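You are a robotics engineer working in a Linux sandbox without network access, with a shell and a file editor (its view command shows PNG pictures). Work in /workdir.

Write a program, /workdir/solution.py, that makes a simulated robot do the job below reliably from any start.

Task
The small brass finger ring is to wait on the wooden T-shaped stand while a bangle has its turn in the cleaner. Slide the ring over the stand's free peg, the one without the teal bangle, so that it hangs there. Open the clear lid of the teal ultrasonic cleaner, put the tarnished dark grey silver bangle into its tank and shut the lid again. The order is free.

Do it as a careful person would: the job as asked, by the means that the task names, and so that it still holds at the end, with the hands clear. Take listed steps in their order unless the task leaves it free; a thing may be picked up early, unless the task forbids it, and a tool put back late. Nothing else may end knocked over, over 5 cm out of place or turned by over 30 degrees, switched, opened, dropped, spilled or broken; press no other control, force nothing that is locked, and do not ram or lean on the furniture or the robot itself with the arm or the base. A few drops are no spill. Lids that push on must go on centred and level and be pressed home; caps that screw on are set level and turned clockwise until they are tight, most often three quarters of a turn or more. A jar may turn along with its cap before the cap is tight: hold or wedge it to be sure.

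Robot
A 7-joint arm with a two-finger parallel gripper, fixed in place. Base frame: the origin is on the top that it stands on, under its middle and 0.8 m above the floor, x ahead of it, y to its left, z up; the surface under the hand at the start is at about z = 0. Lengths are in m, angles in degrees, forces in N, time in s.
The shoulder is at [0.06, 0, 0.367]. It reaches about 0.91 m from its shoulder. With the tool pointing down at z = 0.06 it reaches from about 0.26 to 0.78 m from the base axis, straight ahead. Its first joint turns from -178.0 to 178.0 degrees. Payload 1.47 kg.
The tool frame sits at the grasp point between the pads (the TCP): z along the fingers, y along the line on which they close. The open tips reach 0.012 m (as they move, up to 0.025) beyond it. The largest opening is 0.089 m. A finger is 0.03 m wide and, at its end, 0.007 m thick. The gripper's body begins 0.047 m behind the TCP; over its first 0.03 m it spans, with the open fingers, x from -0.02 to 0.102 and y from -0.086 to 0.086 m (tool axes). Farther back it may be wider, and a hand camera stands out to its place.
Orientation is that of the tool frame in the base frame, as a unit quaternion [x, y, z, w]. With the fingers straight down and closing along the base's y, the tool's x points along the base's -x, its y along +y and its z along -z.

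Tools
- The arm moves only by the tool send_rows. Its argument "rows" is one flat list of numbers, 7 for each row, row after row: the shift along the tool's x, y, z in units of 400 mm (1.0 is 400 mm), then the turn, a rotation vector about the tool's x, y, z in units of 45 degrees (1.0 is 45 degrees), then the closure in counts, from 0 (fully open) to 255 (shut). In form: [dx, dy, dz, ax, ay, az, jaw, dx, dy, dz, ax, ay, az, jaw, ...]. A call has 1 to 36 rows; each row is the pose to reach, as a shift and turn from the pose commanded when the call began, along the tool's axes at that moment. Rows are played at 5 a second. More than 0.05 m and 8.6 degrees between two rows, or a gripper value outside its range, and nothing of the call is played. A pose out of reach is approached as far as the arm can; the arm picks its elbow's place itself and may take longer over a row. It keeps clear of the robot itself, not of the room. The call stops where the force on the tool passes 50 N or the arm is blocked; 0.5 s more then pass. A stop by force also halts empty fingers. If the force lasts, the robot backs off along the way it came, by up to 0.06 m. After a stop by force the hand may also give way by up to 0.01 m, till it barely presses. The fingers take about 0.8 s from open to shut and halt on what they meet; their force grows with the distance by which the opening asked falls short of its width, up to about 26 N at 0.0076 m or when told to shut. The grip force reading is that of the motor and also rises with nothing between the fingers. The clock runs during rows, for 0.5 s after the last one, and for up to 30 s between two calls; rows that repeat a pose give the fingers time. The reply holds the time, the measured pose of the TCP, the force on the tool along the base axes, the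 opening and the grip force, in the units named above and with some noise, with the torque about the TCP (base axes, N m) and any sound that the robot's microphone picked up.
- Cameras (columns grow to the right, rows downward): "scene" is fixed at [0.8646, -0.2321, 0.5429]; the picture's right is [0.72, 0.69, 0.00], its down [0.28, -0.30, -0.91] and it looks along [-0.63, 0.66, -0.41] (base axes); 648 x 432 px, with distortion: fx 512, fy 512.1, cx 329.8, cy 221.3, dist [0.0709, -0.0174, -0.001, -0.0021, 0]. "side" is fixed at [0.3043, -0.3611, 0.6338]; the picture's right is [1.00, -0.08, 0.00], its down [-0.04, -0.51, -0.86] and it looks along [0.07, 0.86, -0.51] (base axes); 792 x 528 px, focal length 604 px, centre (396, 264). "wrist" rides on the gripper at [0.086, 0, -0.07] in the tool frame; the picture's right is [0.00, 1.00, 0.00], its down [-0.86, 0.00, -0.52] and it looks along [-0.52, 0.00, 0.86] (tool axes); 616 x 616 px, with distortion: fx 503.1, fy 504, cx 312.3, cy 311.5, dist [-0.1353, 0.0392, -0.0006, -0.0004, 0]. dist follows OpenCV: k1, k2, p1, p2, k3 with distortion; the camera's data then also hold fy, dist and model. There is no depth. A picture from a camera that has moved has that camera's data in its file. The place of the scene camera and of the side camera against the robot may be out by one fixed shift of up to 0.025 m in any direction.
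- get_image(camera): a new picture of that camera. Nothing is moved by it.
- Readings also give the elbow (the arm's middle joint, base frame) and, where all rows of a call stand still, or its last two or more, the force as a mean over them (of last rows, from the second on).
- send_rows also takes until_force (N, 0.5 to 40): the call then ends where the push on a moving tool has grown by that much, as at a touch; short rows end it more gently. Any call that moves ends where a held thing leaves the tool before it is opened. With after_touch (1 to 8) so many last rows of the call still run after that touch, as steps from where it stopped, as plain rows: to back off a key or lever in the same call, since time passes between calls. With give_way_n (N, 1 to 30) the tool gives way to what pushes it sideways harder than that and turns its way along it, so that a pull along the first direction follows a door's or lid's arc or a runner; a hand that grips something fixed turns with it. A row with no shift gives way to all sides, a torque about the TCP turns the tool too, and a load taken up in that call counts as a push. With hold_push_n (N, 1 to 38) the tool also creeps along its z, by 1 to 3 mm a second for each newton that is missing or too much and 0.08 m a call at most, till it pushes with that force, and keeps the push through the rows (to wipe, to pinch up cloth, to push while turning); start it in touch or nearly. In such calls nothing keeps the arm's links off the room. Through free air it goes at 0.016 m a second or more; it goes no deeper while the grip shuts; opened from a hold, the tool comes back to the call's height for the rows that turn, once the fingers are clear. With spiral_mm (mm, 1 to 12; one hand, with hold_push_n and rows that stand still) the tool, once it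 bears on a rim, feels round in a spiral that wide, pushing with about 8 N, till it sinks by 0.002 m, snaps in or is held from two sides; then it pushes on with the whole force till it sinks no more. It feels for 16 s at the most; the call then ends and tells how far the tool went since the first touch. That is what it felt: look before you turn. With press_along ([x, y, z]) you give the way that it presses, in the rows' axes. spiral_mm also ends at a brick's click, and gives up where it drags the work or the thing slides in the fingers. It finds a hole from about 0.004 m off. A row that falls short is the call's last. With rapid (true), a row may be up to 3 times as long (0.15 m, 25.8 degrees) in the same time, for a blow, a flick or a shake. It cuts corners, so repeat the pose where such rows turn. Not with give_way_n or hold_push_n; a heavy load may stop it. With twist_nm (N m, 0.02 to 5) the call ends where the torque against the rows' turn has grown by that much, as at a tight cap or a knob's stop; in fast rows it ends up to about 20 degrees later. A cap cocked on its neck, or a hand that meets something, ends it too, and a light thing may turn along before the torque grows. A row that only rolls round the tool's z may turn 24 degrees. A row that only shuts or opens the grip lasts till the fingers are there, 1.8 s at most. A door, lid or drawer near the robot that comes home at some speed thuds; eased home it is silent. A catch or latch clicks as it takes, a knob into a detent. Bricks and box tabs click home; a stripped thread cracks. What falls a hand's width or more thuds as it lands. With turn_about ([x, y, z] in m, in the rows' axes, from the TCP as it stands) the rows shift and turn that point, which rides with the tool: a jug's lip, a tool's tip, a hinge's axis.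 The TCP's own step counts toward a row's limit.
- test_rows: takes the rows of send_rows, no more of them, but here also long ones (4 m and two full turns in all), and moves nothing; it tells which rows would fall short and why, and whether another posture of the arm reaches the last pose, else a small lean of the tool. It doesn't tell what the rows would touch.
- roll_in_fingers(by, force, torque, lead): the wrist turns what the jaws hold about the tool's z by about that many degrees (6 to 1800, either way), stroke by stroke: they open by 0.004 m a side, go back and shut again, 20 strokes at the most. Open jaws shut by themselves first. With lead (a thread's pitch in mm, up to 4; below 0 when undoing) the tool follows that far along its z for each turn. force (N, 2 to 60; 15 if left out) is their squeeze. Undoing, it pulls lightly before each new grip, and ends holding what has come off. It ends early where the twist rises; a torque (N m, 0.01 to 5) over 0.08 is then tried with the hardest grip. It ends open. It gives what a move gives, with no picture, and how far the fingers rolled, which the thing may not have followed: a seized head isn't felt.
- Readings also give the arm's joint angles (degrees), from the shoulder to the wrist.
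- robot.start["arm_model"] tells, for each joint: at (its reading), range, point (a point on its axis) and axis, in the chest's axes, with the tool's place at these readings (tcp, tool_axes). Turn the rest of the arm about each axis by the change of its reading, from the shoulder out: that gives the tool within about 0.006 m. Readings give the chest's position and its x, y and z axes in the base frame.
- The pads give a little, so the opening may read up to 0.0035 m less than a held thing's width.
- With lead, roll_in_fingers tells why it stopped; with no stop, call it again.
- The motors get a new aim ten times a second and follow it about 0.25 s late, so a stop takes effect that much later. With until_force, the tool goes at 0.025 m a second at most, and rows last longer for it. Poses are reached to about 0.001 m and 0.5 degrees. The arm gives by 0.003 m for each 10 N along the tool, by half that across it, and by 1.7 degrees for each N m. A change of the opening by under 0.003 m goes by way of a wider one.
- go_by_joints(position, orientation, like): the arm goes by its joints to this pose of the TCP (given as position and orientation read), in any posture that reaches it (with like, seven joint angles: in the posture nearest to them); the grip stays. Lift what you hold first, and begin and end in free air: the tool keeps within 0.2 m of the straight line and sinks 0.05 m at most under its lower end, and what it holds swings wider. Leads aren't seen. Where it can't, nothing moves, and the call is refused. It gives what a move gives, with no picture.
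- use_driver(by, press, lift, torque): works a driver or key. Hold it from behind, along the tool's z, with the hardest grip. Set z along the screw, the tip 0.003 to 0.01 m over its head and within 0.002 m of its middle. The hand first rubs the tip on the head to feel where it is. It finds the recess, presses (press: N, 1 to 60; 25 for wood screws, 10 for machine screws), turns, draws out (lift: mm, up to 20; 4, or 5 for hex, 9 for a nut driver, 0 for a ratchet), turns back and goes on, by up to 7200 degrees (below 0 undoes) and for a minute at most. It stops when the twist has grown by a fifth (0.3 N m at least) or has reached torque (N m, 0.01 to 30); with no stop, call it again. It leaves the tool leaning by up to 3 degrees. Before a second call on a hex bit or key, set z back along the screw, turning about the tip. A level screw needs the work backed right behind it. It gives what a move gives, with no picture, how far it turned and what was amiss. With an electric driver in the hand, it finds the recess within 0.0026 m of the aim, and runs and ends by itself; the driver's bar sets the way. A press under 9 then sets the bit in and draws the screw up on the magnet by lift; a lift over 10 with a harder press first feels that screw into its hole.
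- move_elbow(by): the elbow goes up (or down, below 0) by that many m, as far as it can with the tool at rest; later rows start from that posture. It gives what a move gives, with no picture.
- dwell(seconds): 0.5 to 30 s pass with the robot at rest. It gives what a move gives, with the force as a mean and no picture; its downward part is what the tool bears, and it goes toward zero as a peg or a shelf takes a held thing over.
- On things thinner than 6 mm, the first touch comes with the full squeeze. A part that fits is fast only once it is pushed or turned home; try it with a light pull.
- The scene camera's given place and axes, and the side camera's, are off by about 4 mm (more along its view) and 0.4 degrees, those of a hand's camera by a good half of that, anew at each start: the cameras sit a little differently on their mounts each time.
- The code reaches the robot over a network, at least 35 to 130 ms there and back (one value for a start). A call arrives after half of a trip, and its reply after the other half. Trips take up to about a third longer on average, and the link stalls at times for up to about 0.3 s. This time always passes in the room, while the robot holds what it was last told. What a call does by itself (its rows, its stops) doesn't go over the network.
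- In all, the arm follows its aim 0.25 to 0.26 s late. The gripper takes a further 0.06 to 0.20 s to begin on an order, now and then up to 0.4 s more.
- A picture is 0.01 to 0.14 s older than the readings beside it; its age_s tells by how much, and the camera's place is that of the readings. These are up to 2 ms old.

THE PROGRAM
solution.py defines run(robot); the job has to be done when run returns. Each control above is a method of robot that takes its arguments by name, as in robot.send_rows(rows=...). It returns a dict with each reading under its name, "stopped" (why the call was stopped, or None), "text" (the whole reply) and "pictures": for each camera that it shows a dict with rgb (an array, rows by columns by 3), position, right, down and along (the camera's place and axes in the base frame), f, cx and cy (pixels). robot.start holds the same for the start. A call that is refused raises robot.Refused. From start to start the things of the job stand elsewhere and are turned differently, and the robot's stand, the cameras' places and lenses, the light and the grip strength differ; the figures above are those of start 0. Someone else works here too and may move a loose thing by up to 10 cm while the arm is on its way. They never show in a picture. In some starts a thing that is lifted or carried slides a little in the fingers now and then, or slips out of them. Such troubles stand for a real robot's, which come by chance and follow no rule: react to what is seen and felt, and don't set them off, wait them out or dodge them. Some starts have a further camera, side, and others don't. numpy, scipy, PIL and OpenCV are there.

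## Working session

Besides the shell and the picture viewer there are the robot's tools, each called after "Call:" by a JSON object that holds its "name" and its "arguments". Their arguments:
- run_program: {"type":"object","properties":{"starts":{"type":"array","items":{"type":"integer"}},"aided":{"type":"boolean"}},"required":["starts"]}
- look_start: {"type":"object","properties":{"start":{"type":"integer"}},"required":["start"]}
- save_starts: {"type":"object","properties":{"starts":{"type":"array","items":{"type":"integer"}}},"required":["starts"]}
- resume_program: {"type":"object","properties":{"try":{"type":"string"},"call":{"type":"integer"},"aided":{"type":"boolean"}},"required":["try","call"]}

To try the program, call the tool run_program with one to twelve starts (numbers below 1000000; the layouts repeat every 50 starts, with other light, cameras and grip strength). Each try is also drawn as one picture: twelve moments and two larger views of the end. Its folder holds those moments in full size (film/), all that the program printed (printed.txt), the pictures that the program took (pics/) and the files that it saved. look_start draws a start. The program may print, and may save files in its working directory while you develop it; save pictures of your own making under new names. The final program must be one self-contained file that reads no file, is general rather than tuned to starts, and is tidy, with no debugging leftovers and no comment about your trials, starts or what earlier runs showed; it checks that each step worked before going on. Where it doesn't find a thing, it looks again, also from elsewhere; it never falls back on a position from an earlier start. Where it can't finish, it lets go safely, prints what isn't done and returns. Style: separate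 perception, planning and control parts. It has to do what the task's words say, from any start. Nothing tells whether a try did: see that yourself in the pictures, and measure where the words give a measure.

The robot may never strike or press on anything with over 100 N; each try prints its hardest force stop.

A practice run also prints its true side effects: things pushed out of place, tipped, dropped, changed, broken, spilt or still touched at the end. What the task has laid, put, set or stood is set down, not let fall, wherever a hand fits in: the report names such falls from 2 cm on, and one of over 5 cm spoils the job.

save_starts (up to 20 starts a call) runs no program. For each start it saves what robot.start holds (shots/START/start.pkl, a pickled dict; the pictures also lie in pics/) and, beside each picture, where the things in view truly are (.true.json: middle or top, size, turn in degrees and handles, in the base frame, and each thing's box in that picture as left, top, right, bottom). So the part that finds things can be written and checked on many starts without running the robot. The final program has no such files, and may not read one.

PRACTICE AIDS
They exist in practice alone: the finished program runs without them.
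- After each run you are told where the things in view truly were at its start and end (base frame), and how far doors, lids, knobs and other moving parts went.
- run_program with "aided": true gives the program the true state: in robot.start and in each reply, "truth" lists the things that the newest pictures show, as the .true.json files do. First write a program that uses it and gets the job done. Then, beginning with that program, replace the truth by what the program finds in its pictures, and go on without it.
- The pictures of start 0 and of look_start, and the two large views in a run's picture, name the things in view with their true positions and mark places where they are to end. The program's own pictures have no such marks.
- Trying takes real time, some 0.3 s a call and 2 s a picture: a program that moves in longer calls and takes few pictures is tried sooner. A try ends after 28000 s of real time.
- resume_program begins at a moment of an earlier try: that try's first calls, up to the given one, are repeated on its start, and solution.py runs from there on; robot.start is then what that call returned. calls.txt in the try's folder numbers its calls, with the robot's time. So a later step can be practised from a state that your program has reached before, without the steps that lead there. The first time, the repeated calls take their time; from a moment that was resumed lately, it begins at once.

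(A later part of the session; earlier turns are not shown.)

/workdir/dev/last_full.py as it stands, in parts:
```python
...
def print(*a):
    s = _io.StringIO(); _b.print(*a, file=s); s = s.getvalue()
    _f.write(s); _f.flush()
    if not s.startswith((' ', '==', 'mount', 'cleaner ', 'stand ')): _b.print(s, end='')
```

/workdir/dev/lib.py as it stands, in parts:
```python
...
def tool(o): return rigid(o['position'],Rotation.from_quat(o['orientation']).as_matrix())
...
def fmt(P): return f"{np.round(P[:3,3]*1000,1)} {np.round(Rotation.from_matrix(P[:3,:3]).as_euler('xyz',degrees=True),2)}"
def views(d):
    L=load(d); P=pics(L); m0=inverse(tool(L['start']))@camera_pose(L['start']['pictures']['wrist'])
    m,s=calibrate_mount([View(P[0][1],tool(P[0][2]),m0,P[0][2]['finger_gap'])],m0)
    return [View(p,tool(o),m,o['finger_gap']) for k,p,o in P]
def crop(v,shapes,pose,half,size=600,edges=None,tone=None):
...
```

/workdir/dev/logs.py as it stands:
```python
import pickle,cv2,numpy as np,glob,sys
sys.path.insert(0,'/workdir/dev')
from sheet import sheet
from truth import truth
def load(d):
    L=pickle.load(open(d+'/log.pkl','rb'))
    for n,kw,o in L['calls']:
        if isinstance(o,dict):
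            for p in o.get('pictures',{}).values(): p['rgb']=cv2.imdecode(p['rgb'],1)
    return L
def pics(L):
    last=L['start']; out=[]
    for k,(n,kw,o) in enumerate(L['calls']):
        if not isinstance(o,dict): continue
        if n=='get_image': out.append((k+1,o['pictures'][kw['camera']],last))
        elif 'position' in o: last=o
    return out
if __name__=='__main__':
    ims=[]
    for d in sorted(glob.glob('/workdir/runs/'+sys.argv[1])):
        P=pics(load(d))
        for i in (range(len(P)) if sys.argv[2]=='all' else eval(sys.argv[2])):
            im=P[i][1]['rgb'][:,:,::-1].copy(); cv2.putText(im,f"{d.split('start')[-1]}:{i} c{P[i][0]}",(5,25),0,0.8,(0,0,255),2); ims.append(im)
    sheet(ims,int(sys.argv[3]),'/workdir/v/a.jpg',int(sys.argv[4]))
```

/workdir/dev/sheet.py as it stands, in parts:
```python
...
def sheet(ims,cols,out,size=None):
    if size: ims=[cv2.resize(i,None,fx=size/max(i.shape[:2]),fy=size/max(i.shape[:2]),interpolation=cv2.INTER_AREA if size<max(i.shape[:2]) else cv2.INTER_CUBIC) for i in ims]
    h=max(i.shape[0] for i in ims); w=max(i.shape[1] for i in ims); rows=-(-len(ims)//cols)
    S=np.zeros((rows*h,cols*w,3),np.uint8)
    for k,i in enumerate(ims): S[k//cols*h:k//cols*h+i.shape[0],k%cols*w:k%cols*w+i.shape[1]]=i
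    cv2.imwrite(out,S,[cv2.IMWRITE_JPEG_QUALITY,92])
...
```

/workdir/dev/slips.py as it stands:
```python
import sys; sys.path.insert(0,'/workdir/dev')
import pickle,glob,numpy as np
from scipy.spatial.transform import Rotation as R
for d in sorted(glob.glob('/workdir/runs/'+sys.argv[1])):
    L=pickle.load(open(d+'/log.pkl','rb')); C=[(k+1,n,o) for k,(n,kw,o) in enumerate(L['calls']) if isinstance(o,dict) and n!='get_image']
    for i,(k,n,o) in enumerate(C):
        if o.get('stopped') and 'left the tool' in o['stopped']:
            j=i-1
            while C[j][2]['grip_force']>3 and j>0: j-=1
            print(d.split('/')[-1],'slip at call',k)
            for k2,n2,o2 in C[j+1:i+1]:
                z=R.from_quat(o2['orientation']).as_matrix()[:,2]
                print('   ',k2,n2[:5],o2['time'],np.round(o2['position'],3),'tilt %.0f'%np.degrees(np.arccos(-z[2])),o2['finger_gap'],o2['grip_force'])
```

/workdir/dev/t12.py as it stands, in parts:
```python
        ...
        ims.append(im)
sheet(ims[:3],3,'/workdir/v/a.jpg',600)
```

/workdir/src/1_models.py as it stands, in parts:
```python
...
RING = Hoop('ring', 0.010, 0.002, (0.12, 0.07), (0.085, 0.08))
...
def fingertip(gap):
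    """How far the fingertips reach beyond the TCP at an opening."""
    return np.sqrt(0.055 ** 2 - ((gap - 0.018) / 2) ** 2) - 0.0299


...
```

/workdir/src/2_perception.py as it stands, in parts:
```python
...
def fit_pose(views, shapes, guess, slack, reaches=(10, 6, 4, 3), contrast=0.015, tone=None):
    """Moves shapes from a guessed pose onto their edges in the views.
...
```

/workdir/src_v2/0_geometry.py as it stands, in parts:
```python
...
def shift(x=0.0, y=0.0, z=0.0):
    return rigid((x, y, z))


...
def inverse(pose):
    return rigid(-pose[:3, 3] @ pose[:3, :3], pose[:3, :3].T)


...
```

Call:
{"name": "run_program", "arguments": {"starts": [1,10,15,18,2,4]}}

```text
start 1: the program ran to its end; ended at 257 s after 145 calls; force stops 0; side effects: none; picture: runs/022_start1/film.png
truly, at the start (base frame, m): grimy brass ring middle [0.545, 0.119, 0.002], turned -71.0 degrees; right peg of the stand top [0.447, 0.43, 0.215], turned 0.0 degrees; cleaner's lid middle [0.56, 0.358, 0.095], turned to -0.0 degrees (shut 0.0, open 100.0); grimy silver bangle middle [0.661, 0.091, 0.002], turned 91.0 degrees; cleaner's tank top [0.56, 0.36, 0.035], turned 0.0 degrees; enamelled bangle middle [0.343, 0.444, 0.191], turned 0.0 degrees; engraved barrel bead middle [0.136, 0.339, 0.005], turned 99.0 degrees; large crystal bead middle [0.07, 0.33, 0.005], turned 140.0 degrees; large crystal bead middle [0.066, 0.341, 0.005], turned 0.0 degrees; zigzag tube bead middle [0.131, 0.316, 0.005], turned 60.0 degrees; zigzag tube bead middle [0.133, 0.325, 0.004], turned 71.0 degrees; large crystal bead middle [0.06, 0.331, 0.005], turned 70.0 degrees; striped glass pendant middle [0.089, 0.322, 0.004], turned 8.0 degrees; twisted glass bead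 middle [0.098, 0.299, 0.005], turned 162.0 degrees; small crystal bead middle [0.084, 0.358, 0.003], turned -109.0 degrees; small wooden bead middle [0.092, 0.347, 0.002], turned 0.0 degrees
truly, at the end (base frame, m): grimy brass ring middle [0.448, 0.425, 0.208], turned 175.0 degrees; right peg of the stand top [0.448, 0.43, 0.215], turned 0.0 degrees; cleaner's lid middle [0.56, 0.358, 0.095], turned to -0.0 degrees (shut 0.0, open 100.0); grimy silver bangle middle [0.561, 0.369, 0.038], turned 76.0 degrees; cleaner's tank top [0.56, 0.36, 0.035], turned 0.0 degrees; ultrasonic cleaner middle [0.56, 0.341, 0.046], turned 0.0 degrees; cleaner's time key middle [0.52, 0.28, 0.035], slid to -0.0 (shut 0.0, open 0.002); cleaner's start key middle [0.6, 0.28, 0.035], slid to -0.0 (shut 0.0, open 0.002); enamelled bangle middle [0.343, 0.444, 0.191], turned 0.0 degrees; display stand middle [0.393, 0.44, 0.114], turned 0.0 degrees; UV lamp middle [0.775, 0.38, 0.036], turned 0.0 degrees; ultrasonic cleaner cord middle [0.562, 0.519, 0.011]; UV lamp's start key middle [0.815, 0.35, 0.073], slid to -0.0 (shut 0.0, open 0.002); ultrasonic cleaner plug middle [0.57, 0.598, 0.08], turned 0.0 degrees; UV lamp's drawer middle [0.775, 0.355, 0.018], slid to 0.0 (shut 0.0, open 0.085); resin bezel pendant middle [0.71, 0.163, 0.002], turned 0.0 degrees
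truly, parts that move: cleaner's lid turns from 0 (shut) to 100 (open) degrees: -0 at the start, -0 to 98.4 on the way, -0 at the end; threaded glass bead turns from -152 (shut) to 168 (open) degrees: -0 at the start, -0 to -0 on the way, -0 at the end; cleaner's time key slides from 0 (shut) to 2 (open) mm: -0 at the start, -0 to -0 on the way, -0 at the end; earring hook turns from -100 (shut) to 100 (open) degrees: -0 at the start, -0 to -0 on the way, -0 at the end; cleaner's start key slides from 0 (shut) to 2 (open) mm: -0 at the start, -0 to -0 on the way, -0 at the end; UV lamp's start key slides from 0 (shut) to 2 (open) mm: -0 at the start, -0 to -0 on the way, -0 at the end; UV lamp's drawer slides from 0 (shut) to 85 (open) mm: 0 at the start, 0 to 0 on the way, 0 at the end; polisher's switch turns from -10 (shut) to 10 (open) degrees: -10 at the start, -10 to -10 on the way, -10 at the end
The job is done.

start 10: the program ran to its end; ended at 339 s after 178 calls; force stops 0; side effects: grimy ring is still touched; picture: runs/022_start10/film.png
truly, at the start (base frame, m): grimy brass ring middle [0.68, 0.238, 0.002], turned -144.0 degrees; right peg of the stand top [0.447, 0.43, 0.215], turned 0.0 degrees; cleaner's lid middle [0.56, 0.358, 0.095], turned to -0.0 degrees (shut 0.0, open 100.0); grimy silver bangle middle [0.465, 0.1, 0.002], turned -77.0 degrees; ear wire middle [0.411, 0.125, 0.001], turned 64.0 degrees; findings dish middle [0.34, 0.16, 0.014], turned 0.0 degrees; small glass bead middle [0.286, 0.166, 0.002], turned 168.0 degrees; silver thread spool middle [0.209, 0.187, 0.012], turned -178.0 degrees; small wooden bead middle [0.306, 0.227, 0.002], turned 155.0 degrees; ear wire middle [0.285, 0.227, 0.001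], turned -140.0 degrees
truly, at the end (base frame, m): grimy brass ring middle [0.399, 0.339, 0.142], turned -42.0 degrees; right peg of the stand top [0.447, 0.43, 0.215], turned 0.0 degrees; cleaner's lid middle [0.56, 0.432, 0.161], turned to 97.4 degrees (shut 0.0, open 100.0); grimy silver bangle middle [0.465, 0.1, 0.002], turned -77.0 degrees; cleaner's tank top [0.56, 0.36, 0.035], turned 0.0 degrees; enamelled bangle middle [0.343, 0.444, 0.191], turned 0.0 degrees; display stand middle [0.393, 0.44, 0.114], turned 0.0 degrees; small glass bead middle [0.316, 0.332, 0.002], turned -21.0 degrees; cleaner's time key middle [0.52, 0.28, 0.035], slid to -0.0 (shut 0.0, open 0.002); ultrasonic cleaner middle [0.56, 0.341, 0.046], turned 0.0 degrees; ground-open cowrie shell middle [0.252, 0.383, 0.006], turned -30.0 degrees; whole cowrie shell middle [0.259, 0.403, 0.005], turned -89.0 degrees; beaded ball middle [0.254, 0.26, 0.011], turned 32.0 degrees; ground-open cowrie shell middle [0.241, 0.404, 0.005], turned -96.0 degrees; crystal drop earring middle [0.234, 0.3, 0.004], turned 29.0 degrees; amber resin bead middle [0.244, 0.436, 0.012], turned 0.0 degrees
truly, parts that move: cleaner's lid turns from 0 (shut) to 100 (open) degrees: -0 at the start, -0 to 97.4 on the way, 97.4 at the end; cleaner's time key slides from 0 (shut) to 2 (open) mm: -0 at the start, -0 to -0 on the way, -0 at the end; cleaner's start key slides from 0 (shut) to 2 (open) mm: -0 at the start, -0 to -0 on the way, -0 at the end; earring hook turns from -100 (shut) to 100 (open) degrees: -0 at the start, -0 to -0 on the way, -0 at the end; UV lamp's start key slides from 0 (shut) to 2 (open) mm: -0 at the start, -0 to -0 on the way, -0 at the end; UV lamp's drawer slides from 0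 (shut) to 85 (open) mm: 0 at the start, 0 to 0 on the way, 0 at the end; polisher's switch turns from -10 (shut) to 10 (open) degrees: -10 at the start, -10 to -10 on the way, -10 at the end
hang_ring: the held thing left the tool; the commanded pose is now the measured one
check_hold: the ring slipped out of the fingers
hang_ring: the ring lies where the hand cannot take it
hang_ring: the ring lies where the hand cannot take it
hang_ring: the ring lies where the hand cannot take it
hang_ring: there is no clear way to where the hand has to go
lay_down: there is no clear way to where the hand has to go
lay_down: there is no clear way to where the hand has to go
lay_down: there is no clear way to where the hand has to go
Not done: putting the bangle into the tank, shutting the lid, hanging the ring

start 15: the program ran to its end; ended at 380 s after 217 calls; force stops 0; side effects: none; picture: runs/022_start15/film.png
truly, at the start (base frame, m): grimy brass ring middle [0.611, 0.053, 0.002], turned 13.0 degrees; right peg of the stand top [0.447, 0.43, 0.215], turned 0.0 degrees; cleaner's lid middle [0.56, 0.358, 0.095], turned to -0.0 degrees (shut 0.0, open 100.0); grimy silver bangle middle [0.469, 0.138, 0.002], turned -178.0 degrees; cleaner's tank top [0.56, 0.36, 0.035], turned 0.0 degrees; enamelled bangle middle [0.343, 0.444, 0.191], turned 0.0 degrees; findings dish middle [0.34, 0.16, 0.014], turned 0.0 degrees
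truly, at the end (base frame, m): grimy brass ring middle [0.448, 0.427, 0.208], turned 7.0 degrees; right peg of the stand top [0.447, 0.43, 0.215], turned 0.0 degrees; cleaner's lid middle [0.56, 0.358, 0.095], turned to -0.0 degrees (shut 0.0, open 100.0); grimy silver bangle middle [0.559, 0.36, 0.038], turned 48.0 degrees; cleaner's tank top [0.56, 0.36, 0.035], turned 0.0 degrees; ultrasonic cleaner middle [0.56, 0.341, 0.046], turned 0.0 degrees; cleaner's time key middle [0.52, 0.28, 0.035], slid to -0.0 (shut 0.0, open 0.002); cleaner's start key middle [0.6, 0.28, 0.035], slid to -0.0 (shut 0.0, open 0.002); enamelled bangle middle [0.343, 0.444, 0.191], turned 0.0 degrees; display stand middle [0.393, 0.44, 0.114], turned 0.0 degrees; UV lamp middle [0.775, 0.38, 0.036], turned 0.0 degrees; ultrasonic cleaner cord middle [0.562, 0.519, 0.011]; UV lamp's start key middle [0.815, 0.35, 0.073], slid to -0.0 (shut 0.0, open 0.002); ultrasonic cleaner plug middle [0.57, 0.598, 0.08], turned 0.0 degrees; UV lamp's drawer middle [0.775, 0.355, 0.018], slid to 0.0 (shut 0.0, open 0.085); resin bezel pendant middle [0.71, 0.163, 0.002], turned 0.0 degrees
truly, parts that move: cleaner's lid turns from 0 (shut) to 100 (open) degrees: -0 at the start, -0 to 98.5 on the way, -0 at the end; cleaner's time key slides from 0 (shut) to 2 (open) mm: -0 at the start, -0 to -0 on the way, -0 at the end; cleaner's start key slides from 0 (shut) to 2 (open) mm: -0 at the start, -0 to -0 on the way, -0 at the end; earring hook turns from -100 (shut) to 100 (open) degrees: -0 at the start, -0 to -0 on the way, -0 at the end; pliers handle turns from 0 (shut) to 26 (open) degrees: -0 at the start, -0 to -0 on the way, -0 at the end; brooch needle turns from 0 (shut) to 120 (open)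 degrees: -0 at the start, -0 to -0 on the way, -0 at the end; threaded crystal bead turns from -177 (shut) to 143 (open) degrees: -0 at the start, -0 to -0 on the way, -0 at the end; UV lamp's start key slides from 0 (shut) to 2 (open) mm: -0 at the start, -0 to -0 on the way, -0 at the end
load_bangle: the bangle is no longer where it was seen
load_bangle: stopped in row 5: the held thing left the tool; the commanded pose is now the measured one
check_hold: the bangle slipped out of the fingers
The job is done.

start 18: the program ran to its end; ended at 545 s after 304 calls; force stops 0; side effects: none; picture: runs/022_start18/film.png
truly, at the start (base frame, m): grimy brass ring middle [0.452, 0.17, 0.002], turned 94.0 degrees; right peg of the stand top [0.447, 0.43, 0.215], turned 0.0 degrees; cleaner's lid middle [0.56, 0.358, 0.095], turned to -0.0 degrees (shut 0.0, open 100.0); grimy silver bangle middle [0.503, 0.046, 0.002], turned -115.0 degrees; cleaner's tank top [0.56, 0.36, 0.035], turned 0.0 degrees; ear wire middle [0.411, 0.125, 0.001], turned 64.0 degrees; findings dish middle [0.34, 0.16, 0.014], turned 0.0 degrees; small glass bead middle [0.286, 0.166, 0.002], turned 168.0 degrees
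truly, at the end (base frame, m): grimy brass ring middle [0.447, 0.426, 0.208], turned 2.0 degrees; right peg of the stand top [0.448, 0.43, 0.215], turned 0.0 degrees; cleaner's lid middle [0.56, 0.358, 0.095], turned to -0.0 degrees (shut 0.0, open 100.0); grimy silver bangle middle [0.559, 0.358, 0.038], turned -39.0 degrees; cleaner's tank top [0.56, 0.36, 0.035], turned 0.0 degrees; ultrasonic cleaner middle [0.56, 0.341, 0.046], turned 0.0 degrees; cleaner's time key middle [0.52, 0.28, 0.035], slid to -0.0 (shut 0.0, open 0.002); cleaner's start key middle [0.6, 0.28, 0.035], slid to -0.0 (shut 0.0, open 0.002); enamelled bangle middle [0.343, 0.444, 0.191], turned 0.0 degrees; display stand middle [0.393, 0.44, 0.114], turned 0.0 degrees; UV lamp middle [0.775, 0.38, 0.036], turned 0.0 degrees; ultrasonic cleaner cord middle [0.562, 0.519, 0.011]; UV lamp's start key middle [0.815, 0.35, 0.073], slid to -0.0 (shut 0.0, open 0.002); ultrasonic cleaner plug middle [0.57, 0.598, 0.08], turned 0.0 degrees; UV lamp's drawer middle [0.775, 0.355, 0.018], slid to 0.0 (shut 0.0, open 0.085); resin bezel pendant middle [0.71, 0.163, 0.002], turned 0.0 degrees
truly, parts that move: cleaner's lid turns from 0 (shut) to 100 (open) degrees: -0 at the start, -0 to 97.9 on the way, -0 at the end; cleaner's time key slides from 0 (shut) to 2 (open) mm: -0 at the start, -0 to -0 on the way, -0 at the end; cleaner's start key slides from 0 (shut) to 2 (open) mm: -0 at the start, -0 to -0 on the way, -0 at the end; earring hook turns from -100 (shut) to 100 (open) degrees: -0 at the start, -0 to -0 on the way, -0 at the end; UV lamp's start key slides from 0 (shut) to 2 (open) mm: -0 at the start, -0 to -0 on the way, -0 at the end; UV lamp's drawer slides from 0 (shut) to 85 (open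) mm: 0 at the start, 0 to 0 on the way, 0 at the end; polisher's switch turns from -10 (shut) to 10 (open) degrees: -10 at the start, -10 to -10 on the way, -10 at the end
hang_ring: the ring has not gone over the peg
hang_ring: the ring has not gone over the peg
load_bangle: the held thing left the tool; the commanded pose is now the measured one
check_hold: the bangle slipped out of the fingers
The job is done.

start 2: the program ran to its end; ended at 482 s after 280 calls; force stops 0; side effects: grimy ring was dropped, not set down; picture: runs/022_start2/film.png
truly, at the start (base frame, m): grimy brass ring middle [0.27, 0.056, 0.002], turned -96.0 degrees; right peg of the stand top [0.397, 0.43, 0.215], turned 0.0 degrees; cleaner's lid middle [0.51, 0.358, 0.095], turned to -0.0 degrees (shut 0.0, open 100.0); grimy silver bangle middle [0.484, 0.05, 0.002], turned 17.0 degrees; cleaner's tank top [0.51, 0.36, 0.035], turned 0.0 degrees; enamelled bangle middle [0.293, 0.444, 0.191], turned 0.0 degrees
truly, at the end (base frame, m): grimy brass ring middle [0.397, 0.428, 0.208], turned 13.0 degrees; right peg of the stand top [0.398, 0.43, 0.215], turned 0.0 degrees; cleaner's lid middle [0.51, 0.358, 0.095], turned to -0.0 degrees (shut 0.0, open 100.0); grimy silver bangle middle [0.51, 0.359, 0.038], turned 16.0 degrees; cleaner's tank top [0.51, 0.36, 0.035], turned 0.0 degrees; ultrasonic cleaner middle [0.51, 0.341, 0.046], turned 0.0 degrees; cleaner's time key middle [0.47, 0.28, 0.035], slid to -0.0 (shut 0.0, open 0.002); cleaner's start key middle [0.55, 0.28, 0.035], slid to -0.0 (shut 0.0, open 0.002); enamelled bangle middle [0.293, 0.444, 0.191], turned 0.0 degrees; display stand middle [0.343, 0.44, 0.114], turned 0.0 degrees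; UV lamp middle [0.725, 0.38, 0.036], turned 0.0 degrees; ultrasonic cleaner cord middle [0.512, 0.519, 0.011]; ultrasonic cleaner plug middle [0.52, 0.598, 0.08], turned 0.0 degrees; UV lamp's start key middle [0.765, 0.35, 0.073], slid to -0.0 (shut 0.0, open 0.002); UV lamp's drawer middle [0.725, 0.355, 0.018], slid to 0.0 (shut 0.0, open 0.085); resin bezel pendant middle [0.66, 0.163, 0.002], turned 0.0 degrees
truly, parts that move: cleaner's lid turns from 0 (shut) to 100 (open) degrees: -0 at the start, -0 to 97.8 on the way, -0 at the end; cleaner's time key slides from 0 (shut) to 2 (open) mm: -0 at the start, -0 to -0 on the way, -0 at the end; cleaner's start key slides from 0 (shut) to 2 (open) mm: -0 at the start, -0 to -0 on the way, -0 at the end; earring hook turns from -100 (shut) to 100 (open) degrees: -0 at the start, -0 to -0 on the way, -0 at the end; UV lamp's start key slides from 0 (shut) to 2 (open) mm: -0 at the start, -0 to -0 on the way, -0 at the end; UV lamp's drawer slides from 0 (shut) to 85 (open) mm: 0 at the start, 0 to 0 on the way, 0 at the end; organiser lid turns from 0 (shut) to 178 (open) degrees: -0 at the start, -0 to -0 on the way, -0 at the end
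hang_ring: the held thing left the tool; the commanded pose is now the measured one
check_hold: the ring slipped out of the fingers
hang_ring: the ring is no longer where it was seen
hang_ring: the held thing left the tool; the commanded pose is now the measured one
check_hold: the ring slipped out of the fingers
hang_ring: stopped in row 4: the held thing left the tool; the commanded pose is now the measured one
check_hold: the ring slipped out of the fingers
The job is done.

start 4: the program ran to its end; ended at 266 s after 150 calls; force stops 0; side effects: none; picture: runs/022_start4/film.png
truly, at the start (base frame, m): grimy brass ring middle [0.317, 0.087, 0.002], turned -86.0 degrees; right peg of the stand top [0.447, 0.43, 0.215], turned 0.0 degrees; cleaner's lid middle [0.56, 0.358, 0.095], turned to -0.0 degrees (shut 0.0, open 100.0); grimy silver bangle middle [0.427, -0.021, 0.002], turned -73.0 degrees; cleaner's tank top [0.56, 0.36, 0.035], turned 0.0 degrees; enamelled bangle middle [0.343, 0.444, 0.191], turned 0.0 degrees; engraved barrel bead middle [0.164, 0.356, 0.006], turned -65.0 degrees; engraved barrel bead middle [0.136, 0.339, 0.005], turned 99.0 degrees; wire hoop middle [0.122, 0.412, 0.004], turned 62.0 degrees; spiral bead earring middle [0.199, 0.392, 0.006], turned 0.0 degrees; abalone shell middle [0.154, 0.457, 0.008], turned 0.0 degrees; wire hoop middle [0.123, 0.413, 0.003], turned 80.0 degrees; brooch needle middle [0.17, 0.383, 0.002], turned to -0.0 degrees (shut 0.0, open 120.0); zigzag tube bead middle [0.133, 0.325, 0.004], turned 71.0 degrees; wire hoop middle [0.122, 0.411, 0.002], turned 65.0 degrees; zigzag tube bead middle [0.145, 0.322, 0.004], turned -173.0 degrees
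truly, at the end (base frame, m): grimy brass ring middle [0.448, 0.427, 0.208], turned 0.0 degrees; right peg of the stand top [0.448, 0.43, 0.215], turned 0.0 degrees; cleaner's lid middle [0.56, 0.358, 0.095], turned to -0.0 degrees (shut 0.0, open 100.0); grimy silver bangle middle [0.56, 0.36, 0.038], turned -73.0 degrees; cleaner's tank top [0.56, 0.36, 0.035], turned 0.0 degrees; ultrasonic cleaner middle [0.56, 0.341, 0.046], turned 0.0 degrees; cleaner's time key middle [0.52, 0.28, 0.035], slid to -0.0 (shut 0.0, open 0.002); cleaner's start key middle [0.6, 0.28, 0.035], slid to -0.0 (shut 0.0, open 0.002); enamelled bangle middle [0.343, 0.444, 0.191], turned 0.0 degrees; display stand middle [0.393, 0.44, 0.114], turned 0.0 degrees; UV lamp middle [0.775, 0.38, 0.036], turned 0.0 degrees; ultrasonic cleaner cord middle [0.562, 0.519, 0.011]; UV lamp's start key middle [0.815, 0.35, 0.073], slid to -0.0 (shut 0.0, open 0.002); ultrasonic cleaner plug middle [0.57, 0.598, 0.08], turned 0.0 degrees; UV lamp's drawer middle [0.775, 0.355, 0.018], slid to 0.0 (shut 0.0, open 0.085); resin bezel pendant middle [0.71, 0.163, 0.002], turned 0.0 degrees
truly, parts that move: cleaner's lid turns from 0 (shut) to 100 (open) degrees: -0 at the start, -0 to 98.2 on the way, -0 at the end; brooch needle turns from 0 (shut) to 120 (open) degrees: -0 at the start, -0 to -0 on the way, -0 at the end; threaded glass bead turns from -152 (shut) to 168 (open) degrees: -0 at the start, -0 to -0 on the way, -0 at the end; cleaner's time key slides from 0 (shut) to 2 (open) mm: -0 at the start, -0 to -0 on the way, -0 at the end; earring hook turns from -100 (shut) to 100 (open) degrees: -0 at the start, -0 to -0 on the way, -0 at the end; cleaner's start key slides from 0 (shut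) to 2 (open) mm: -0 at the start, -0 to -0 on the way, -0 at the end; UV lamp's start key slides from 0 (shut) to 2 (open) mm: -0 at the start, -0 to -0 on the way, -0 at the end; UV lamp's drawer slides from 0 (shut) to 85 (open) mm: 0 at the start, 0 to 0 on the way, 0 at the end
The job is done.
```

```bash
cd /workdir && python dev/slips.py "022_*" 2>/dev/null; for s in 1 10 15 18 2 4; do echo "-- $s"; grep -h "held \(ring\|bangle\)\|rim touch\|on peg\|straight\|low path\|hang_ring:\|load_bangle:\|grasp (" runs/022_start$s/dev.txt | cut -c1-120; done
```

```text
022_start10 slip at call 77
    74 send_ 136.3 [0.681 0.237 0.025] tilt 0 0.0239 11.8
    75 send_ 138.1 [0.68  0.238 0.06 ] tilt 0 0.0239 11.9
    76 send_ 140.8 [0.678 0.238 0.166] tilt 0 0.0239 11.8
    77 go_by 142.8 [0.419 0.332 0.166] tilt 0 0.0184 0.0
022_start15 slip at call 156
    155 send_ 264.9 [0.47  0.139 0.02 ] tilt 0 0.0673 13.0
    156 send_ 266.4 [0.469 0.14  0.046] tilt 0 0.0623 0.0
022_start18 slip at call 246
    243 send_ 436.2 [0.504 0.046 0.02 ] tilt 0 0.0681 10.0
    244 send_ 438.0 [0.502 0.046 0.054] tilt 0 0.0681 10.3
    245 send_ 440.8 [0.502 0.046 0.16 ] tilt 0 0.0681 9.9
    246 go_by 442.3 [0.559 0.212 0.16 ] tilt 1 0.0637 0.1
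022_start2 slip at call 66
    63 send_ 118.2 [0.27  0.056 0.025] tilt 0 0.0237 10.4
    64 send_ 120.0 [0.27  0.056 0.059] tilt 0 0.0237 9.9
    65 send_ 122.6 [0.269 0.056 0.166] tilt 0 0.0237 10.3
    66 go_by 123.9 [0.32  0.146 0.19 ] tilt 1 0.0195 0.1
022_start2 slip at call 126
    123 send_ 216.2 [0.305 0.107 0.025] tilt 0 0.0242 10.0
    124 send_ 218.0 [0.305 0.107 0.059] tilt 0 0.0242 9.8
    125 send_ 220.7 [0.304 0.107 0.165] tilt 0 0.0242 10.2
    126 go_by 222.6 [0.353 0.32  0.165] tilt 0 0.0195 0.2
022_start2 slip at call 161
    158 send_ 272.8 [0.35  0.343 0.025] tilt 0 0.0236 9.7
    159 send_ 274.6 [0.35  0.342 0.06 ] tilt 0 0.0236 9.3
    160 send_ 279.0 [0.353 0.332 0.06 ] tilt 0 0.0236 9.6
    161 send_ 280.3 [0.371 0.338 0.094] tilt 1 0.0196 0.0
-- 1
    grasp (315, 0, 0.0325, 0.024, True) cost 0.14
    low path True cost 0.95
    rim touch [ 1.7 -0.   0.1] 0.0238 13.3
    straight 0.019334913289860547
    held ring [ 0.4 -0.2 13.5] [ 0.3 -1.7 -0.2] support 0.76 78 gap 0.0237
    held ring [ 2.7 -0.2 10.9] [ 0.5 -1.1 -0.2] support 0.54 76 gap 0.0237
  ring on peg [  1.  -18.9  -3.2] support 0.92 388
    grasp (285, 0, 0.08, 0.068, True) cost 0.10
    low path True cost 0.07
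    held bangle [ 8.1 -0.2 14.3] [0.2 4.2 0. ] support 0.48 84 gap 0.0672
-- 10
    grasp (285, 0, 0.0325, 0.024, True) cost 0.16
    low path False cost 2.50
hang_ring: the held thing left the tool; the commanded pose is now the measured one
hang_ring: the ring lies where the hand cannot take it
hang_ring: the ring lies where the hand cannot take it
hang_ring: the ring lies where the hand cannot take it
    grasp (15, 50, 0.0325, 0.024, False) cost 7.55
    low path False cost 2.50
hang_ring: there is no clear way to where the hand has to go
-- 15
    grasp (270, 0, 0.0325, 0.024, True) cost 0.06
    low path False cost 2.50
    rim touch [ 0.1  0.2 -0.1] 0.0237 13.9
    straight 0.019516010416229995
    held ring [-0.8  0.3 12.3] [ 0.3 -2.3 -0.1] support 0.60 77 gap 0.0232
    held ring [ 2.   0.3 10. ] [ 0.3  1.7 -0. ] support 0.62 76 gap 0.0232
  ring on peg [  1.1 -18.1  -4.5] support 0.91 380
    grasp (240, 0, 0.08, 0.068, True) cost 0.34
load_bangle: the bangle is no longer where it was seen
    grasp (30, 0, 0.08, 0.068, True) cost 0.60
load_bangle: stopped in row 5: the held thing left the tool; the commanded pose is now the measured one
    grasp (30, 0, 0.08, 0.068, True) cost 1.12
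    low path True cost 2.31
    held bangle [ 0.4 -0.1 18. ] [ 0.2 -0.1 -0. ] support 0.45 88 gap 0.0681
-- 18
    grasp (270, 0, 0.0325, 0.024, True) cost 0.91
    low path True cost 0.26
    rim touch [ 0.2 -0.2  0.2] 0.0241 9.7
    straight 0.01856199376175499
    held ring [0.9 0.  9.6] [-0.6 -0.9 -0.1] support 0.61 77 gap 0.0238
    held ring [ 7.3 -0.5  9.9] [-0.1  5.  -0.1] support 0.55 76 gap 0.0238
  ring on peg [ -0.  -16.6  -9.5] support 0.95 417
hang_ring: the ring has not gone over the peg
    grasp (285, 0, 0.0325, 0.024, True) cost 0.12
    low path True cost 0.10
    rim touch [-1.1 -1.3 -0.1] 0.0232 11.1
    straight 0.01834539649877004
    held ring [-2.4  0.3 10.7] [-0.6 -0.1  0. ] support 0.58 78 gap 0.0231
    held ring [6.3 0.1 8.4] [-0.2  4.5 -0. ] support 0.52 75 gap 0.0231
  ring on peg [ -0.3 -18.6 -10.9] support 0.95 407
hang_ring: the ring has not gone over the peg
    grasp (270, 0, 0.0325, 0.024, True) cost 0.23
    low path True cost 0.15
    rim touch [0.7 0.9 0.5] 0.0237 9.4
    straight 0.018481946687391032
    held ring [-1.  -0.2 12.7] [-0.2 -1.8  0.2] support 0.73 77 gap 0.0232
    held ring [ 1.8 -0.3 10.5] [-0.5  1.   0.2] support 0.70 76 gap 0.0232
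  ring on peg [ -0.  -17.2  -4.9] support 0.95 393
    grasp (270, 0, 0.08, 0.068, True) cost 0.06
    low path False cost 2.50
load_bangle: the held thing left the tool; the commanded pose is now the measured one
    grasp (270, 0, 0.08, 0.068, True) cost 0.32
    low path True cost 0.85
    held bangle [-0.3 -0.  18. ] [ 0.4 -0.5 -0. ] support 0.70 86 gap 0.0675
-- 2
    grasp (270, 0, 0.0325, 0.024, True) cost 0.46
    low path False cost 2.50
hang_ring: the held thing left the tool; the commanded pose is now the measured one
    grasp (300, 50, 0.0325, 0.024, False) cost 4.44
hang_ring: the ring is no longer where it was seen
    grasp (285, 0, 0.0325, 0.024, True) cost 2.17
    low path False cost 2.50
hang_ring: the held thing left the tool; the commanded pose is now the measured one
    grasp (270, 0, 0.0325, 0.024, True) cost 0.61
    low path True cost 0.28
hang_ring: stopped in row 4: the held thing left the tool; the commanded pose is now the measured one
    grasp (270, 0, 0.0325, 0.024, True) cost 0.43
    low path True cost 0.11
    rim touch [ 0.9 -0.4 -0.3] 0.0238 11.2
    straight 0.01959885065421628
    held ring [ 0.4  0.2 11.1] [-0.5  1.8  0.1] support 0.42 77 gap 0.0229
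    held ring [ 5.3  0.1 11.3] [-0.4  5.   0.1] support 0.43 76 gap 0.0229
  ring on peg [ -0.2 -15.   -8. ] support 0.92 413
    grasp (270, 0, 0.08, 0.068, True) cost 0.07
    low path False cost 2.50
    held bangle [-0.4 -0.1 17.8] [ 0.  -0.4 -0. ] support 0.74 88 gap 0.0678
-- 4
    grasp (270, 0, 0.0325, 0.024, True) cost 0.28
    low path False cost 2.50
    rim touch [-0.9 -1.  -0.3] 0.0239 10.5
    straight 0.018989966671019515
    held ring [-4.1 -0.3 12.9] [-0.1 -1.6  0.3] support 0.70 80 gap 0.0238
    held ring [-1.5 -0.3 10.5] [-0.1  0.2  0.3] support 0.60 78 gap 0.0238
  ring on peg [ -0.6 -16.4  -4.7] support 0.95 393
    grasp (270, 0, 0.08, 0.068, True) cost 0.10
    low path True cost 0.42
    held bangle [-0.9 -0.  18.3] [ 0.5 -0.1 -0. ] support 0.59 88 gap 0.0678
```

```bash
cd /workdir && ls runs/022_start2 && cat > dev/falls.py <<'E'
import sys,pickle,glob,os,numpy as np
for d in sorted(glob.glob('/workdir/runs/'+sys.argv[1])):
    if not os.path.exists(d+'/log.pkl'): continue
    L=pickle.load(open(d+'/log.pkl','rb')); C=[(k+1,n,o) for k,(n,kw,o) in enumerate(L['calls']) if isinstance(o,dict) and n!='get_image']
    F=[]
    for i,(k,n,o) in enumerate(C):
        if o.get('stopped') and 'left the tool' in o['stopped']:
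            w=C[i-1][2]['finger_gap']; F.append('%s@%.3f'%('ring' if 0.015<w<0.03 else 'bangle',o['position'][2]))
    if F: print(d.split('/')[-1],F)
E
python dev/falls.py "0*"; grep -l -i "dropped" runs/*/* 2>/dev/null | head
```

```text
calls.txt
dev.txt
film
film.png
log.pkl
pics
printed.txt
solution.pyTraceback (most recent call last):
  File "/workdir/dev/falls.py", line 4, in <module>
    L=pickle.load(open(d+'/log.pkl','rb')); C=[(k+1,n,o) for k,(n,kw,o) in enumerate(L['calls']) if isinstance(o,dict) and n!='get_image']
                                                                                     ~^^^^^^^^^
TypeError: list indices must be integers or slices, not str
```

```bash
cd /workdir && python dev/falls.py "01[0-9]*"; python dev/falls.py "02*"; cat runs/022_start2/printed.txt; head -5 runs/022_start2/calls.txt
```

```text
013_start1 ['bangle@0.155', 'ring@0.163']
013_start2 ['ring@0.174', 'ring@0.177']
013_start4 ['bangle@0.154', 'ring@0.268']
013_start5 ['ring@0.271']
013_start7 ['bangle@0.107', 'bangle@0.246']
016_start2 ['ring@0.060']
016_start4 ['bangle@0.160', 'bangle@0.148']
016_start5 ['ring@0.061']
016_start7 ['bangle@0.158']
017_start17 ['ring@0.039', 'ring@0.038', 'ring@0.037', 'ring@0.036']
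017_start20 ['ring@0.236']
017_start6 ['bangle@0.048']
018_start23 ['ring@0.035', 'ring@0.035', 'ring@0.036', 'ring@0.037', 'ring@0.039', 'ring@0.041']
019_start1 ['bangle@0.143', 'ring@0.044', 'ring@0.228', 'ring@0.179']
019_start10 ['bangle@0.052', 'ring@0.180', 'ring@0.060', 'ring@0.062', 'ring@0.237']
019_start15 ['bangle@0.055', 'bangle@0.070', 'ring@0.176']
019_start18 ['bangle@0.144', 'ring@0.041']
019_start20 ['ring@0.061']
019_start22 ['bangle@0.159']
022_start10 ['ring@0.166']
022_start15 ['bangle@0.046']
022_start18 ['bangle@0.160']
022_start2 ['ring@0.190', 'ring@0.165', 'ring@0.094']
hang_ring: the held thing left the tool; the commanded pose is now the measured one
check_hold: the ring slipped out of the fingers
hang_ring: the ring is no longer where it was seen
hang_ring: the held thing left the tool; the commanded pose is now the measured one
check_hold: the ring slipped out of the fingers
hang_ring: stopped in row 4: the held thing left the tool; the commanded pose is now the measured one
check_hold: the ring slipped out of the fingers
The job is done.
1 1.8 s go_by_joints
2 3.5 s go_by_joints
3 5.2 s go_by_joints
4 6.2 s dwell
5 6.3 s get_image
```

```bash
cd /workdir && cat > dev/t22.py <<'E'
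from lib import *
ims=[]
for d in ['022_start18','022_start2']:
    V=views('/workdir/runs/'+d)
    for i,v in enumerate(V):
        if 0.02<v.gap<0.026 and v.tool[2,3]>0.15:
            im=crop(v,[],v.tool@shift(z=0.012),110,400); cv2.putText(im,f'{d[-2:]}:{i}',(5,20),0,0.7,(0,0,255),2); ims.append(im)
sheet(ims,4,'/workdir/v/a.jpg',400)
E
python dev/t22.py; sed -n '/hang_ring: the held/,$p' runs/022_start10/dev.txt | grep -v "bow\|trim" | cut -c1-150 | head -50
```

```text
hang_ring: the held thing left the tool; the commanded pose is now the measured one
check_hold: the ring slipped out of the fingers
    travel [396.6 310.1 261.3] [-175.7  -70.4   85.9] [  18.    3.    0.  146.   95.   64. -145.] legs 5
  stand [390.  441.7   2.3] [0.4 1.4 0.1] support 0.97 465
    teal 0.83 0.00
    hanging [ 51.2 -29.5 206.9] [93.7 -0.   1.1] support 0.28 96
    travel [396.6 310.1 261.4] [-175.8  -70.3   86.2] [  18.    3.    0.  146.   94.   64. -145.] legs 1
  stand [390.  441.7   2.3] [0.4 1.4 0.1] support 0.97 465
    teal 0.82 0.00
    travel [446.7 305.8 196.7] [179.9 -31.1 132.5] [  24.   21.    3.  115.   34.   59. -128.] legs 2
    ring [0.443  0.3516 0.002 ] strength 1.61 support 1.00 96 [0.124 0.061] mismatch 0.12
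    travel [436.6 269.8 184.7] [179.8   3.9 -92.6] [ 35.  10.  -0. 131.   5.  37. 123.] legs 5
    ring [0.443  0.3516 0.002 ] strength 1.60 support 1.00 96 [0.124 0.061] mismatch 0.12
    ring [0.4442 0.349  0.002 ] strength 1.57 support 0.97 96 [0.118 0.055] mismatch 0.19
    ring [0.255  0.4026 0.002 ] strength 0.12 support 0.55 87 [0.038 0.03 ] mismatch 1.08
    loose ring [443.7 351.8  -2.2] [ 0.7 -0.  -0. ] support 0.93 192 mismatch 0.12
hang_ring: the ring lies where the hand cannot take it
    travel [396.6 310.1 261.4] [-175.8  -70.3   86.2] [  18.    3.    0.  146.   94.   64. -145.] legs 5
  stand [390.  441.6   2.3] [0.4 1.5 0. ] support 0.98 463
    teal 0.84 0.00
    hanging [ 51.5  13.4 207. ] [96.9  0.2 -3.1] support 0.32 96
    travel [396.6 310.  261.4] [-175.7  -70.3   85.9] [  18.    3.    0.  146.   95.   64. -145.] legs 1
  stand [390.1 441.6   2.3] [0.4 1.4 0. ] support 0.97 463
    teal 0.89 0.02
    travel [471.3 326.  198.8] [179.9 -31.1 132.3] [  24.   26.    3.  107.   33.   60. -125.] legs 2
    ring [0.4433 0.3514 0.002 ] strength 1.54 support 1.00 96 [0.124 0.065] mismatch 0.08
    travel [436.9 269.7 184.7] [179.8   3.9 -92.6] [ 35.  10.  -0. 131.   5.  37. 123.] legs 5
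    ring [0.4434 0.3514 0.002 ] strength 1.61 support 1.00 96 [0.124 0.065] mismatch 0.08
    ring [0.4438 0.349  0.002 ] strength 1.59 support 0.98 96 [0.114 0.053] mismatch 0.22
    loose ring [443.6 351.4  -1.6] [ 0.4 -0.1 -0. ] support 0.98 192 mismatch 0.08
hang_ring: the ring lies where the hand cannot take it
    travel [396.6 310.  261.4] [-175.7  -70.3   86. ] [  18.    3.    0.  146.   95.   64. -145.] legs 5
  stand [390.1 441.9   2.3] [0.4 1.4 0.1] support 0.98 464
    teal 0.88 0.01
    hanging [ 51.2 -29.3 206.9] [93.9  0.  -0.7] support 0.26 96
    travel [396.6 310.2 261.4] [-175.8  -70.3   86.1] [  18.    3.    0.  146.   95.   64. -145.] legs 1
  stand [390.  441.9   2.3] [0.4 1.4 0.1] support 0.96 463
    teal 0.89 0.00
    travel [471.1 325.6 198.7] [179.9 -31.1 132.3] [  24.   26.    3.  107.   33.   60. -125.] legs 2
    ring [0.4433 0.3515 0.002 ] strength 1.58 support 1.00 96 [0.122 0.062] mismatch 0.10
    travel [436.9 269.8 184.7] [179.8   3.9 -92.6] [ 35.  10.  -0. 131.   5.  37. 123.] legs 5
    ring [0.4433 0.3515 0.002 ] strength 1.61 support 1.00 96 [0.122 0.062] mismatch 0.10
    ring [0.4438 0.3485 0.002 ] strength 1.64 support 0.97 96 [0.116 0.055] mismatch 0.19
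    loose ring [443.5 351.5  -2.5] [0.4 0.1 0. ] support 0.98 192 mismatch 0.11
hang_ring: the ring lies where the hand cannot take it
    travel [396.6 310.1 261.3] [-175.7  -70.3   86.1] [  18.    3.    0.  146.   95.   64. -145.] legs 5
  stand [390.2 442.2   2.6] [0.5 1.4 0.1] support 0.97 465
    teal 0.81 0.00
    hanging [ 51.1 -29.2 206.9] [93.   0.  -1.3] support 0.24 96
    travel [396.8 310.1 261.4] [-175.8  -70.4   86.1] [  18.    3.    0.  146.   95.   64. -145.] legs 1
```

View /workdir/v/a.jpg

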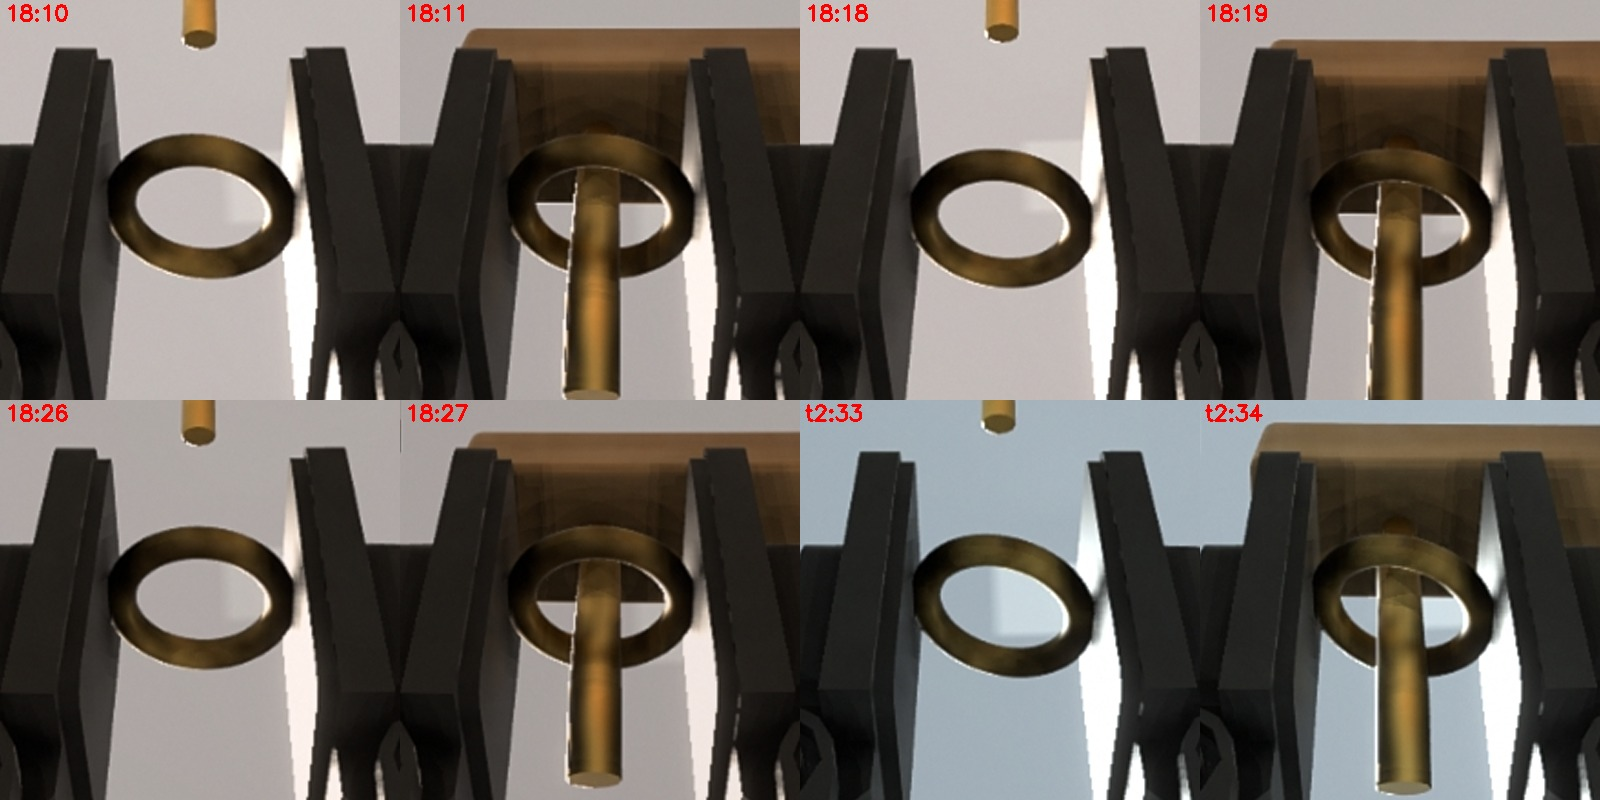

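```bash
cd /workdir && cat > dev/t23.py <<'E'
from lib import *
import pickle,os
def deep():
    if os.path.exists('/tmp/deep.pkl'): return pickle.load(open('/tmp/deep.pkl','rb'))
    S=[]
    for d in sorted(glob.glob('/workdir/runs/02[12]_*')):
        for i,v in enumerate(views(d)):
            if 0.02<v.gap<0.026 and v.tool[2,3]>0.2: S.append((d[-11:]+':%d'%i,v))
    pickle.dump(S,open('/tmp/deep.pkl','wb')); return S
if __name__=='__main__':
  ims=[]
  for n,v in deep():
    exp=shift(z=fingertip(0.024)-0.014)
    out=[]
    for tone in ('any','dark'):
        fits=[fit_pose([v],[RING],v.tool@exp@shift(x),(3,0.5,3,8,8,0.01),(8,6,4,3,3),0.04,tone) for x in np.arange(-0.012,0.0121,0.003)]
        f=max(fits,key=lambda f:f.support); out.append(f)
    print(n,*[fmt(inverse(v.tool)@f.pose)+' %.2f'%f.support for f in out])
    ims.append(crop(v,[RING],out[0].pose,70,300))
  sheet(ims,6,'/workdir/v/a.jpg',300)
E
python dev/t23.py
```

```text
021_start23:13 [-2.  -0.2 12.5] [ 0.93 -1.58 -0.01] 0.82 [0.9 0.1 9.9] [0.79 0.57 0.  ] 0.92
021_start23:14 [-0.5  0.  11. ] [ 0.6  -0.82 -0.  ] 0.68 [ 0.5  0.2 10.3] [ 2.15 -0.15 -0.  ] 0.45
/022_start1:10 [ 0.7 -0.1 13.2] [ 0.31 -1.64 -0.  ] 0.77 [ 3.7  0.1 10.4] [0.66 0.87 0.01] 0.92
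/022_start1:11 [ 1.4 -0.  11.8] [ 6.3  -0.89 -0.05] 0.77 [ 3.5  0.1 10.1] [ 6.36 -0.32 -0.02] 0.52
022_start15:12 [-0.8 -0.3 12.2] [-1.22 -1.56  0.02] 0.68 [-1.1 -0.1 12.5] [-1.14 -1.57  0.02] 0.88
022_start15:13 [ 0.1  0.  11.5] [ 2.57 -1.46 -0.03] 0.65 [2.  0.2 9.8] [ 0.56 -0.77 -0.  ] 0.46
022_start18:10 [-1.7 -0.2 12.1] [-4.46 -2.87  0.11] 0.76 [1.3 0.1 9.3] [-4.14 -0.69  0.02] 0.91
022_start18:11 [-0.5 -0.3 10.9] [-5.59 -2.76  0.13] 0.71 [-0.5  0.1 11. ] [-4.46 -3.35  0.13] 0.53
022_start18:18 [-4.8 -0.2 12.7] [-4.73 -1.79  0.07] 0.77 [-4.  -0.  12.1] [-5.11 -1.12  0.05] 0.90
022_start18:19 [-2.9 -0.3 11.2] [-6.08 -1.1   0.06] 0.62 [-0.5  0.1  9.2] [-4.82 -0.2   0.01] 0.55
022_start18:26 [-0.1 -0.2 11.9] [-1.89 -1.41  0.02] 0.74 [-0.3 -0.  12.2] [-1.86 -1.24  0.02] 0.90
022_start18:27 [ 0.6 -0.2 11.3] [-2.89 -1.33  0.03] 0.73 [3.  0.1 9.4] [-1.64 -0.38  0.01] 0.58
/022_start2:33 [-1.6  0.1 12.2] [-10.38  -1.74   0.16] 0.72 [ 0.4  0.2 10.2] [-11.32  -0.19   0.02] 0.91
/022_start2:34 [-0.   0.1 10.5] [-10.37  -0.15   0.01] 0.51 [ 0.6  0.2 10.1] [-10.96  -1.2    0.11] 0.45
/022_start4:10 [-3.4 -0.2 12.3] [-0.06 -1.32  0.  ] 0.72 [-3.5  0.  12.4] [-0.23 -1.14  0.  ] 0.90
/022_start4:11 [-2.8 -0.1 11.6] [ 0.76 -0.68 -0.  ] 0.65 [-7.9 -0.2 13.7] [-2.77 12.95 -0.31] 0.57
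```

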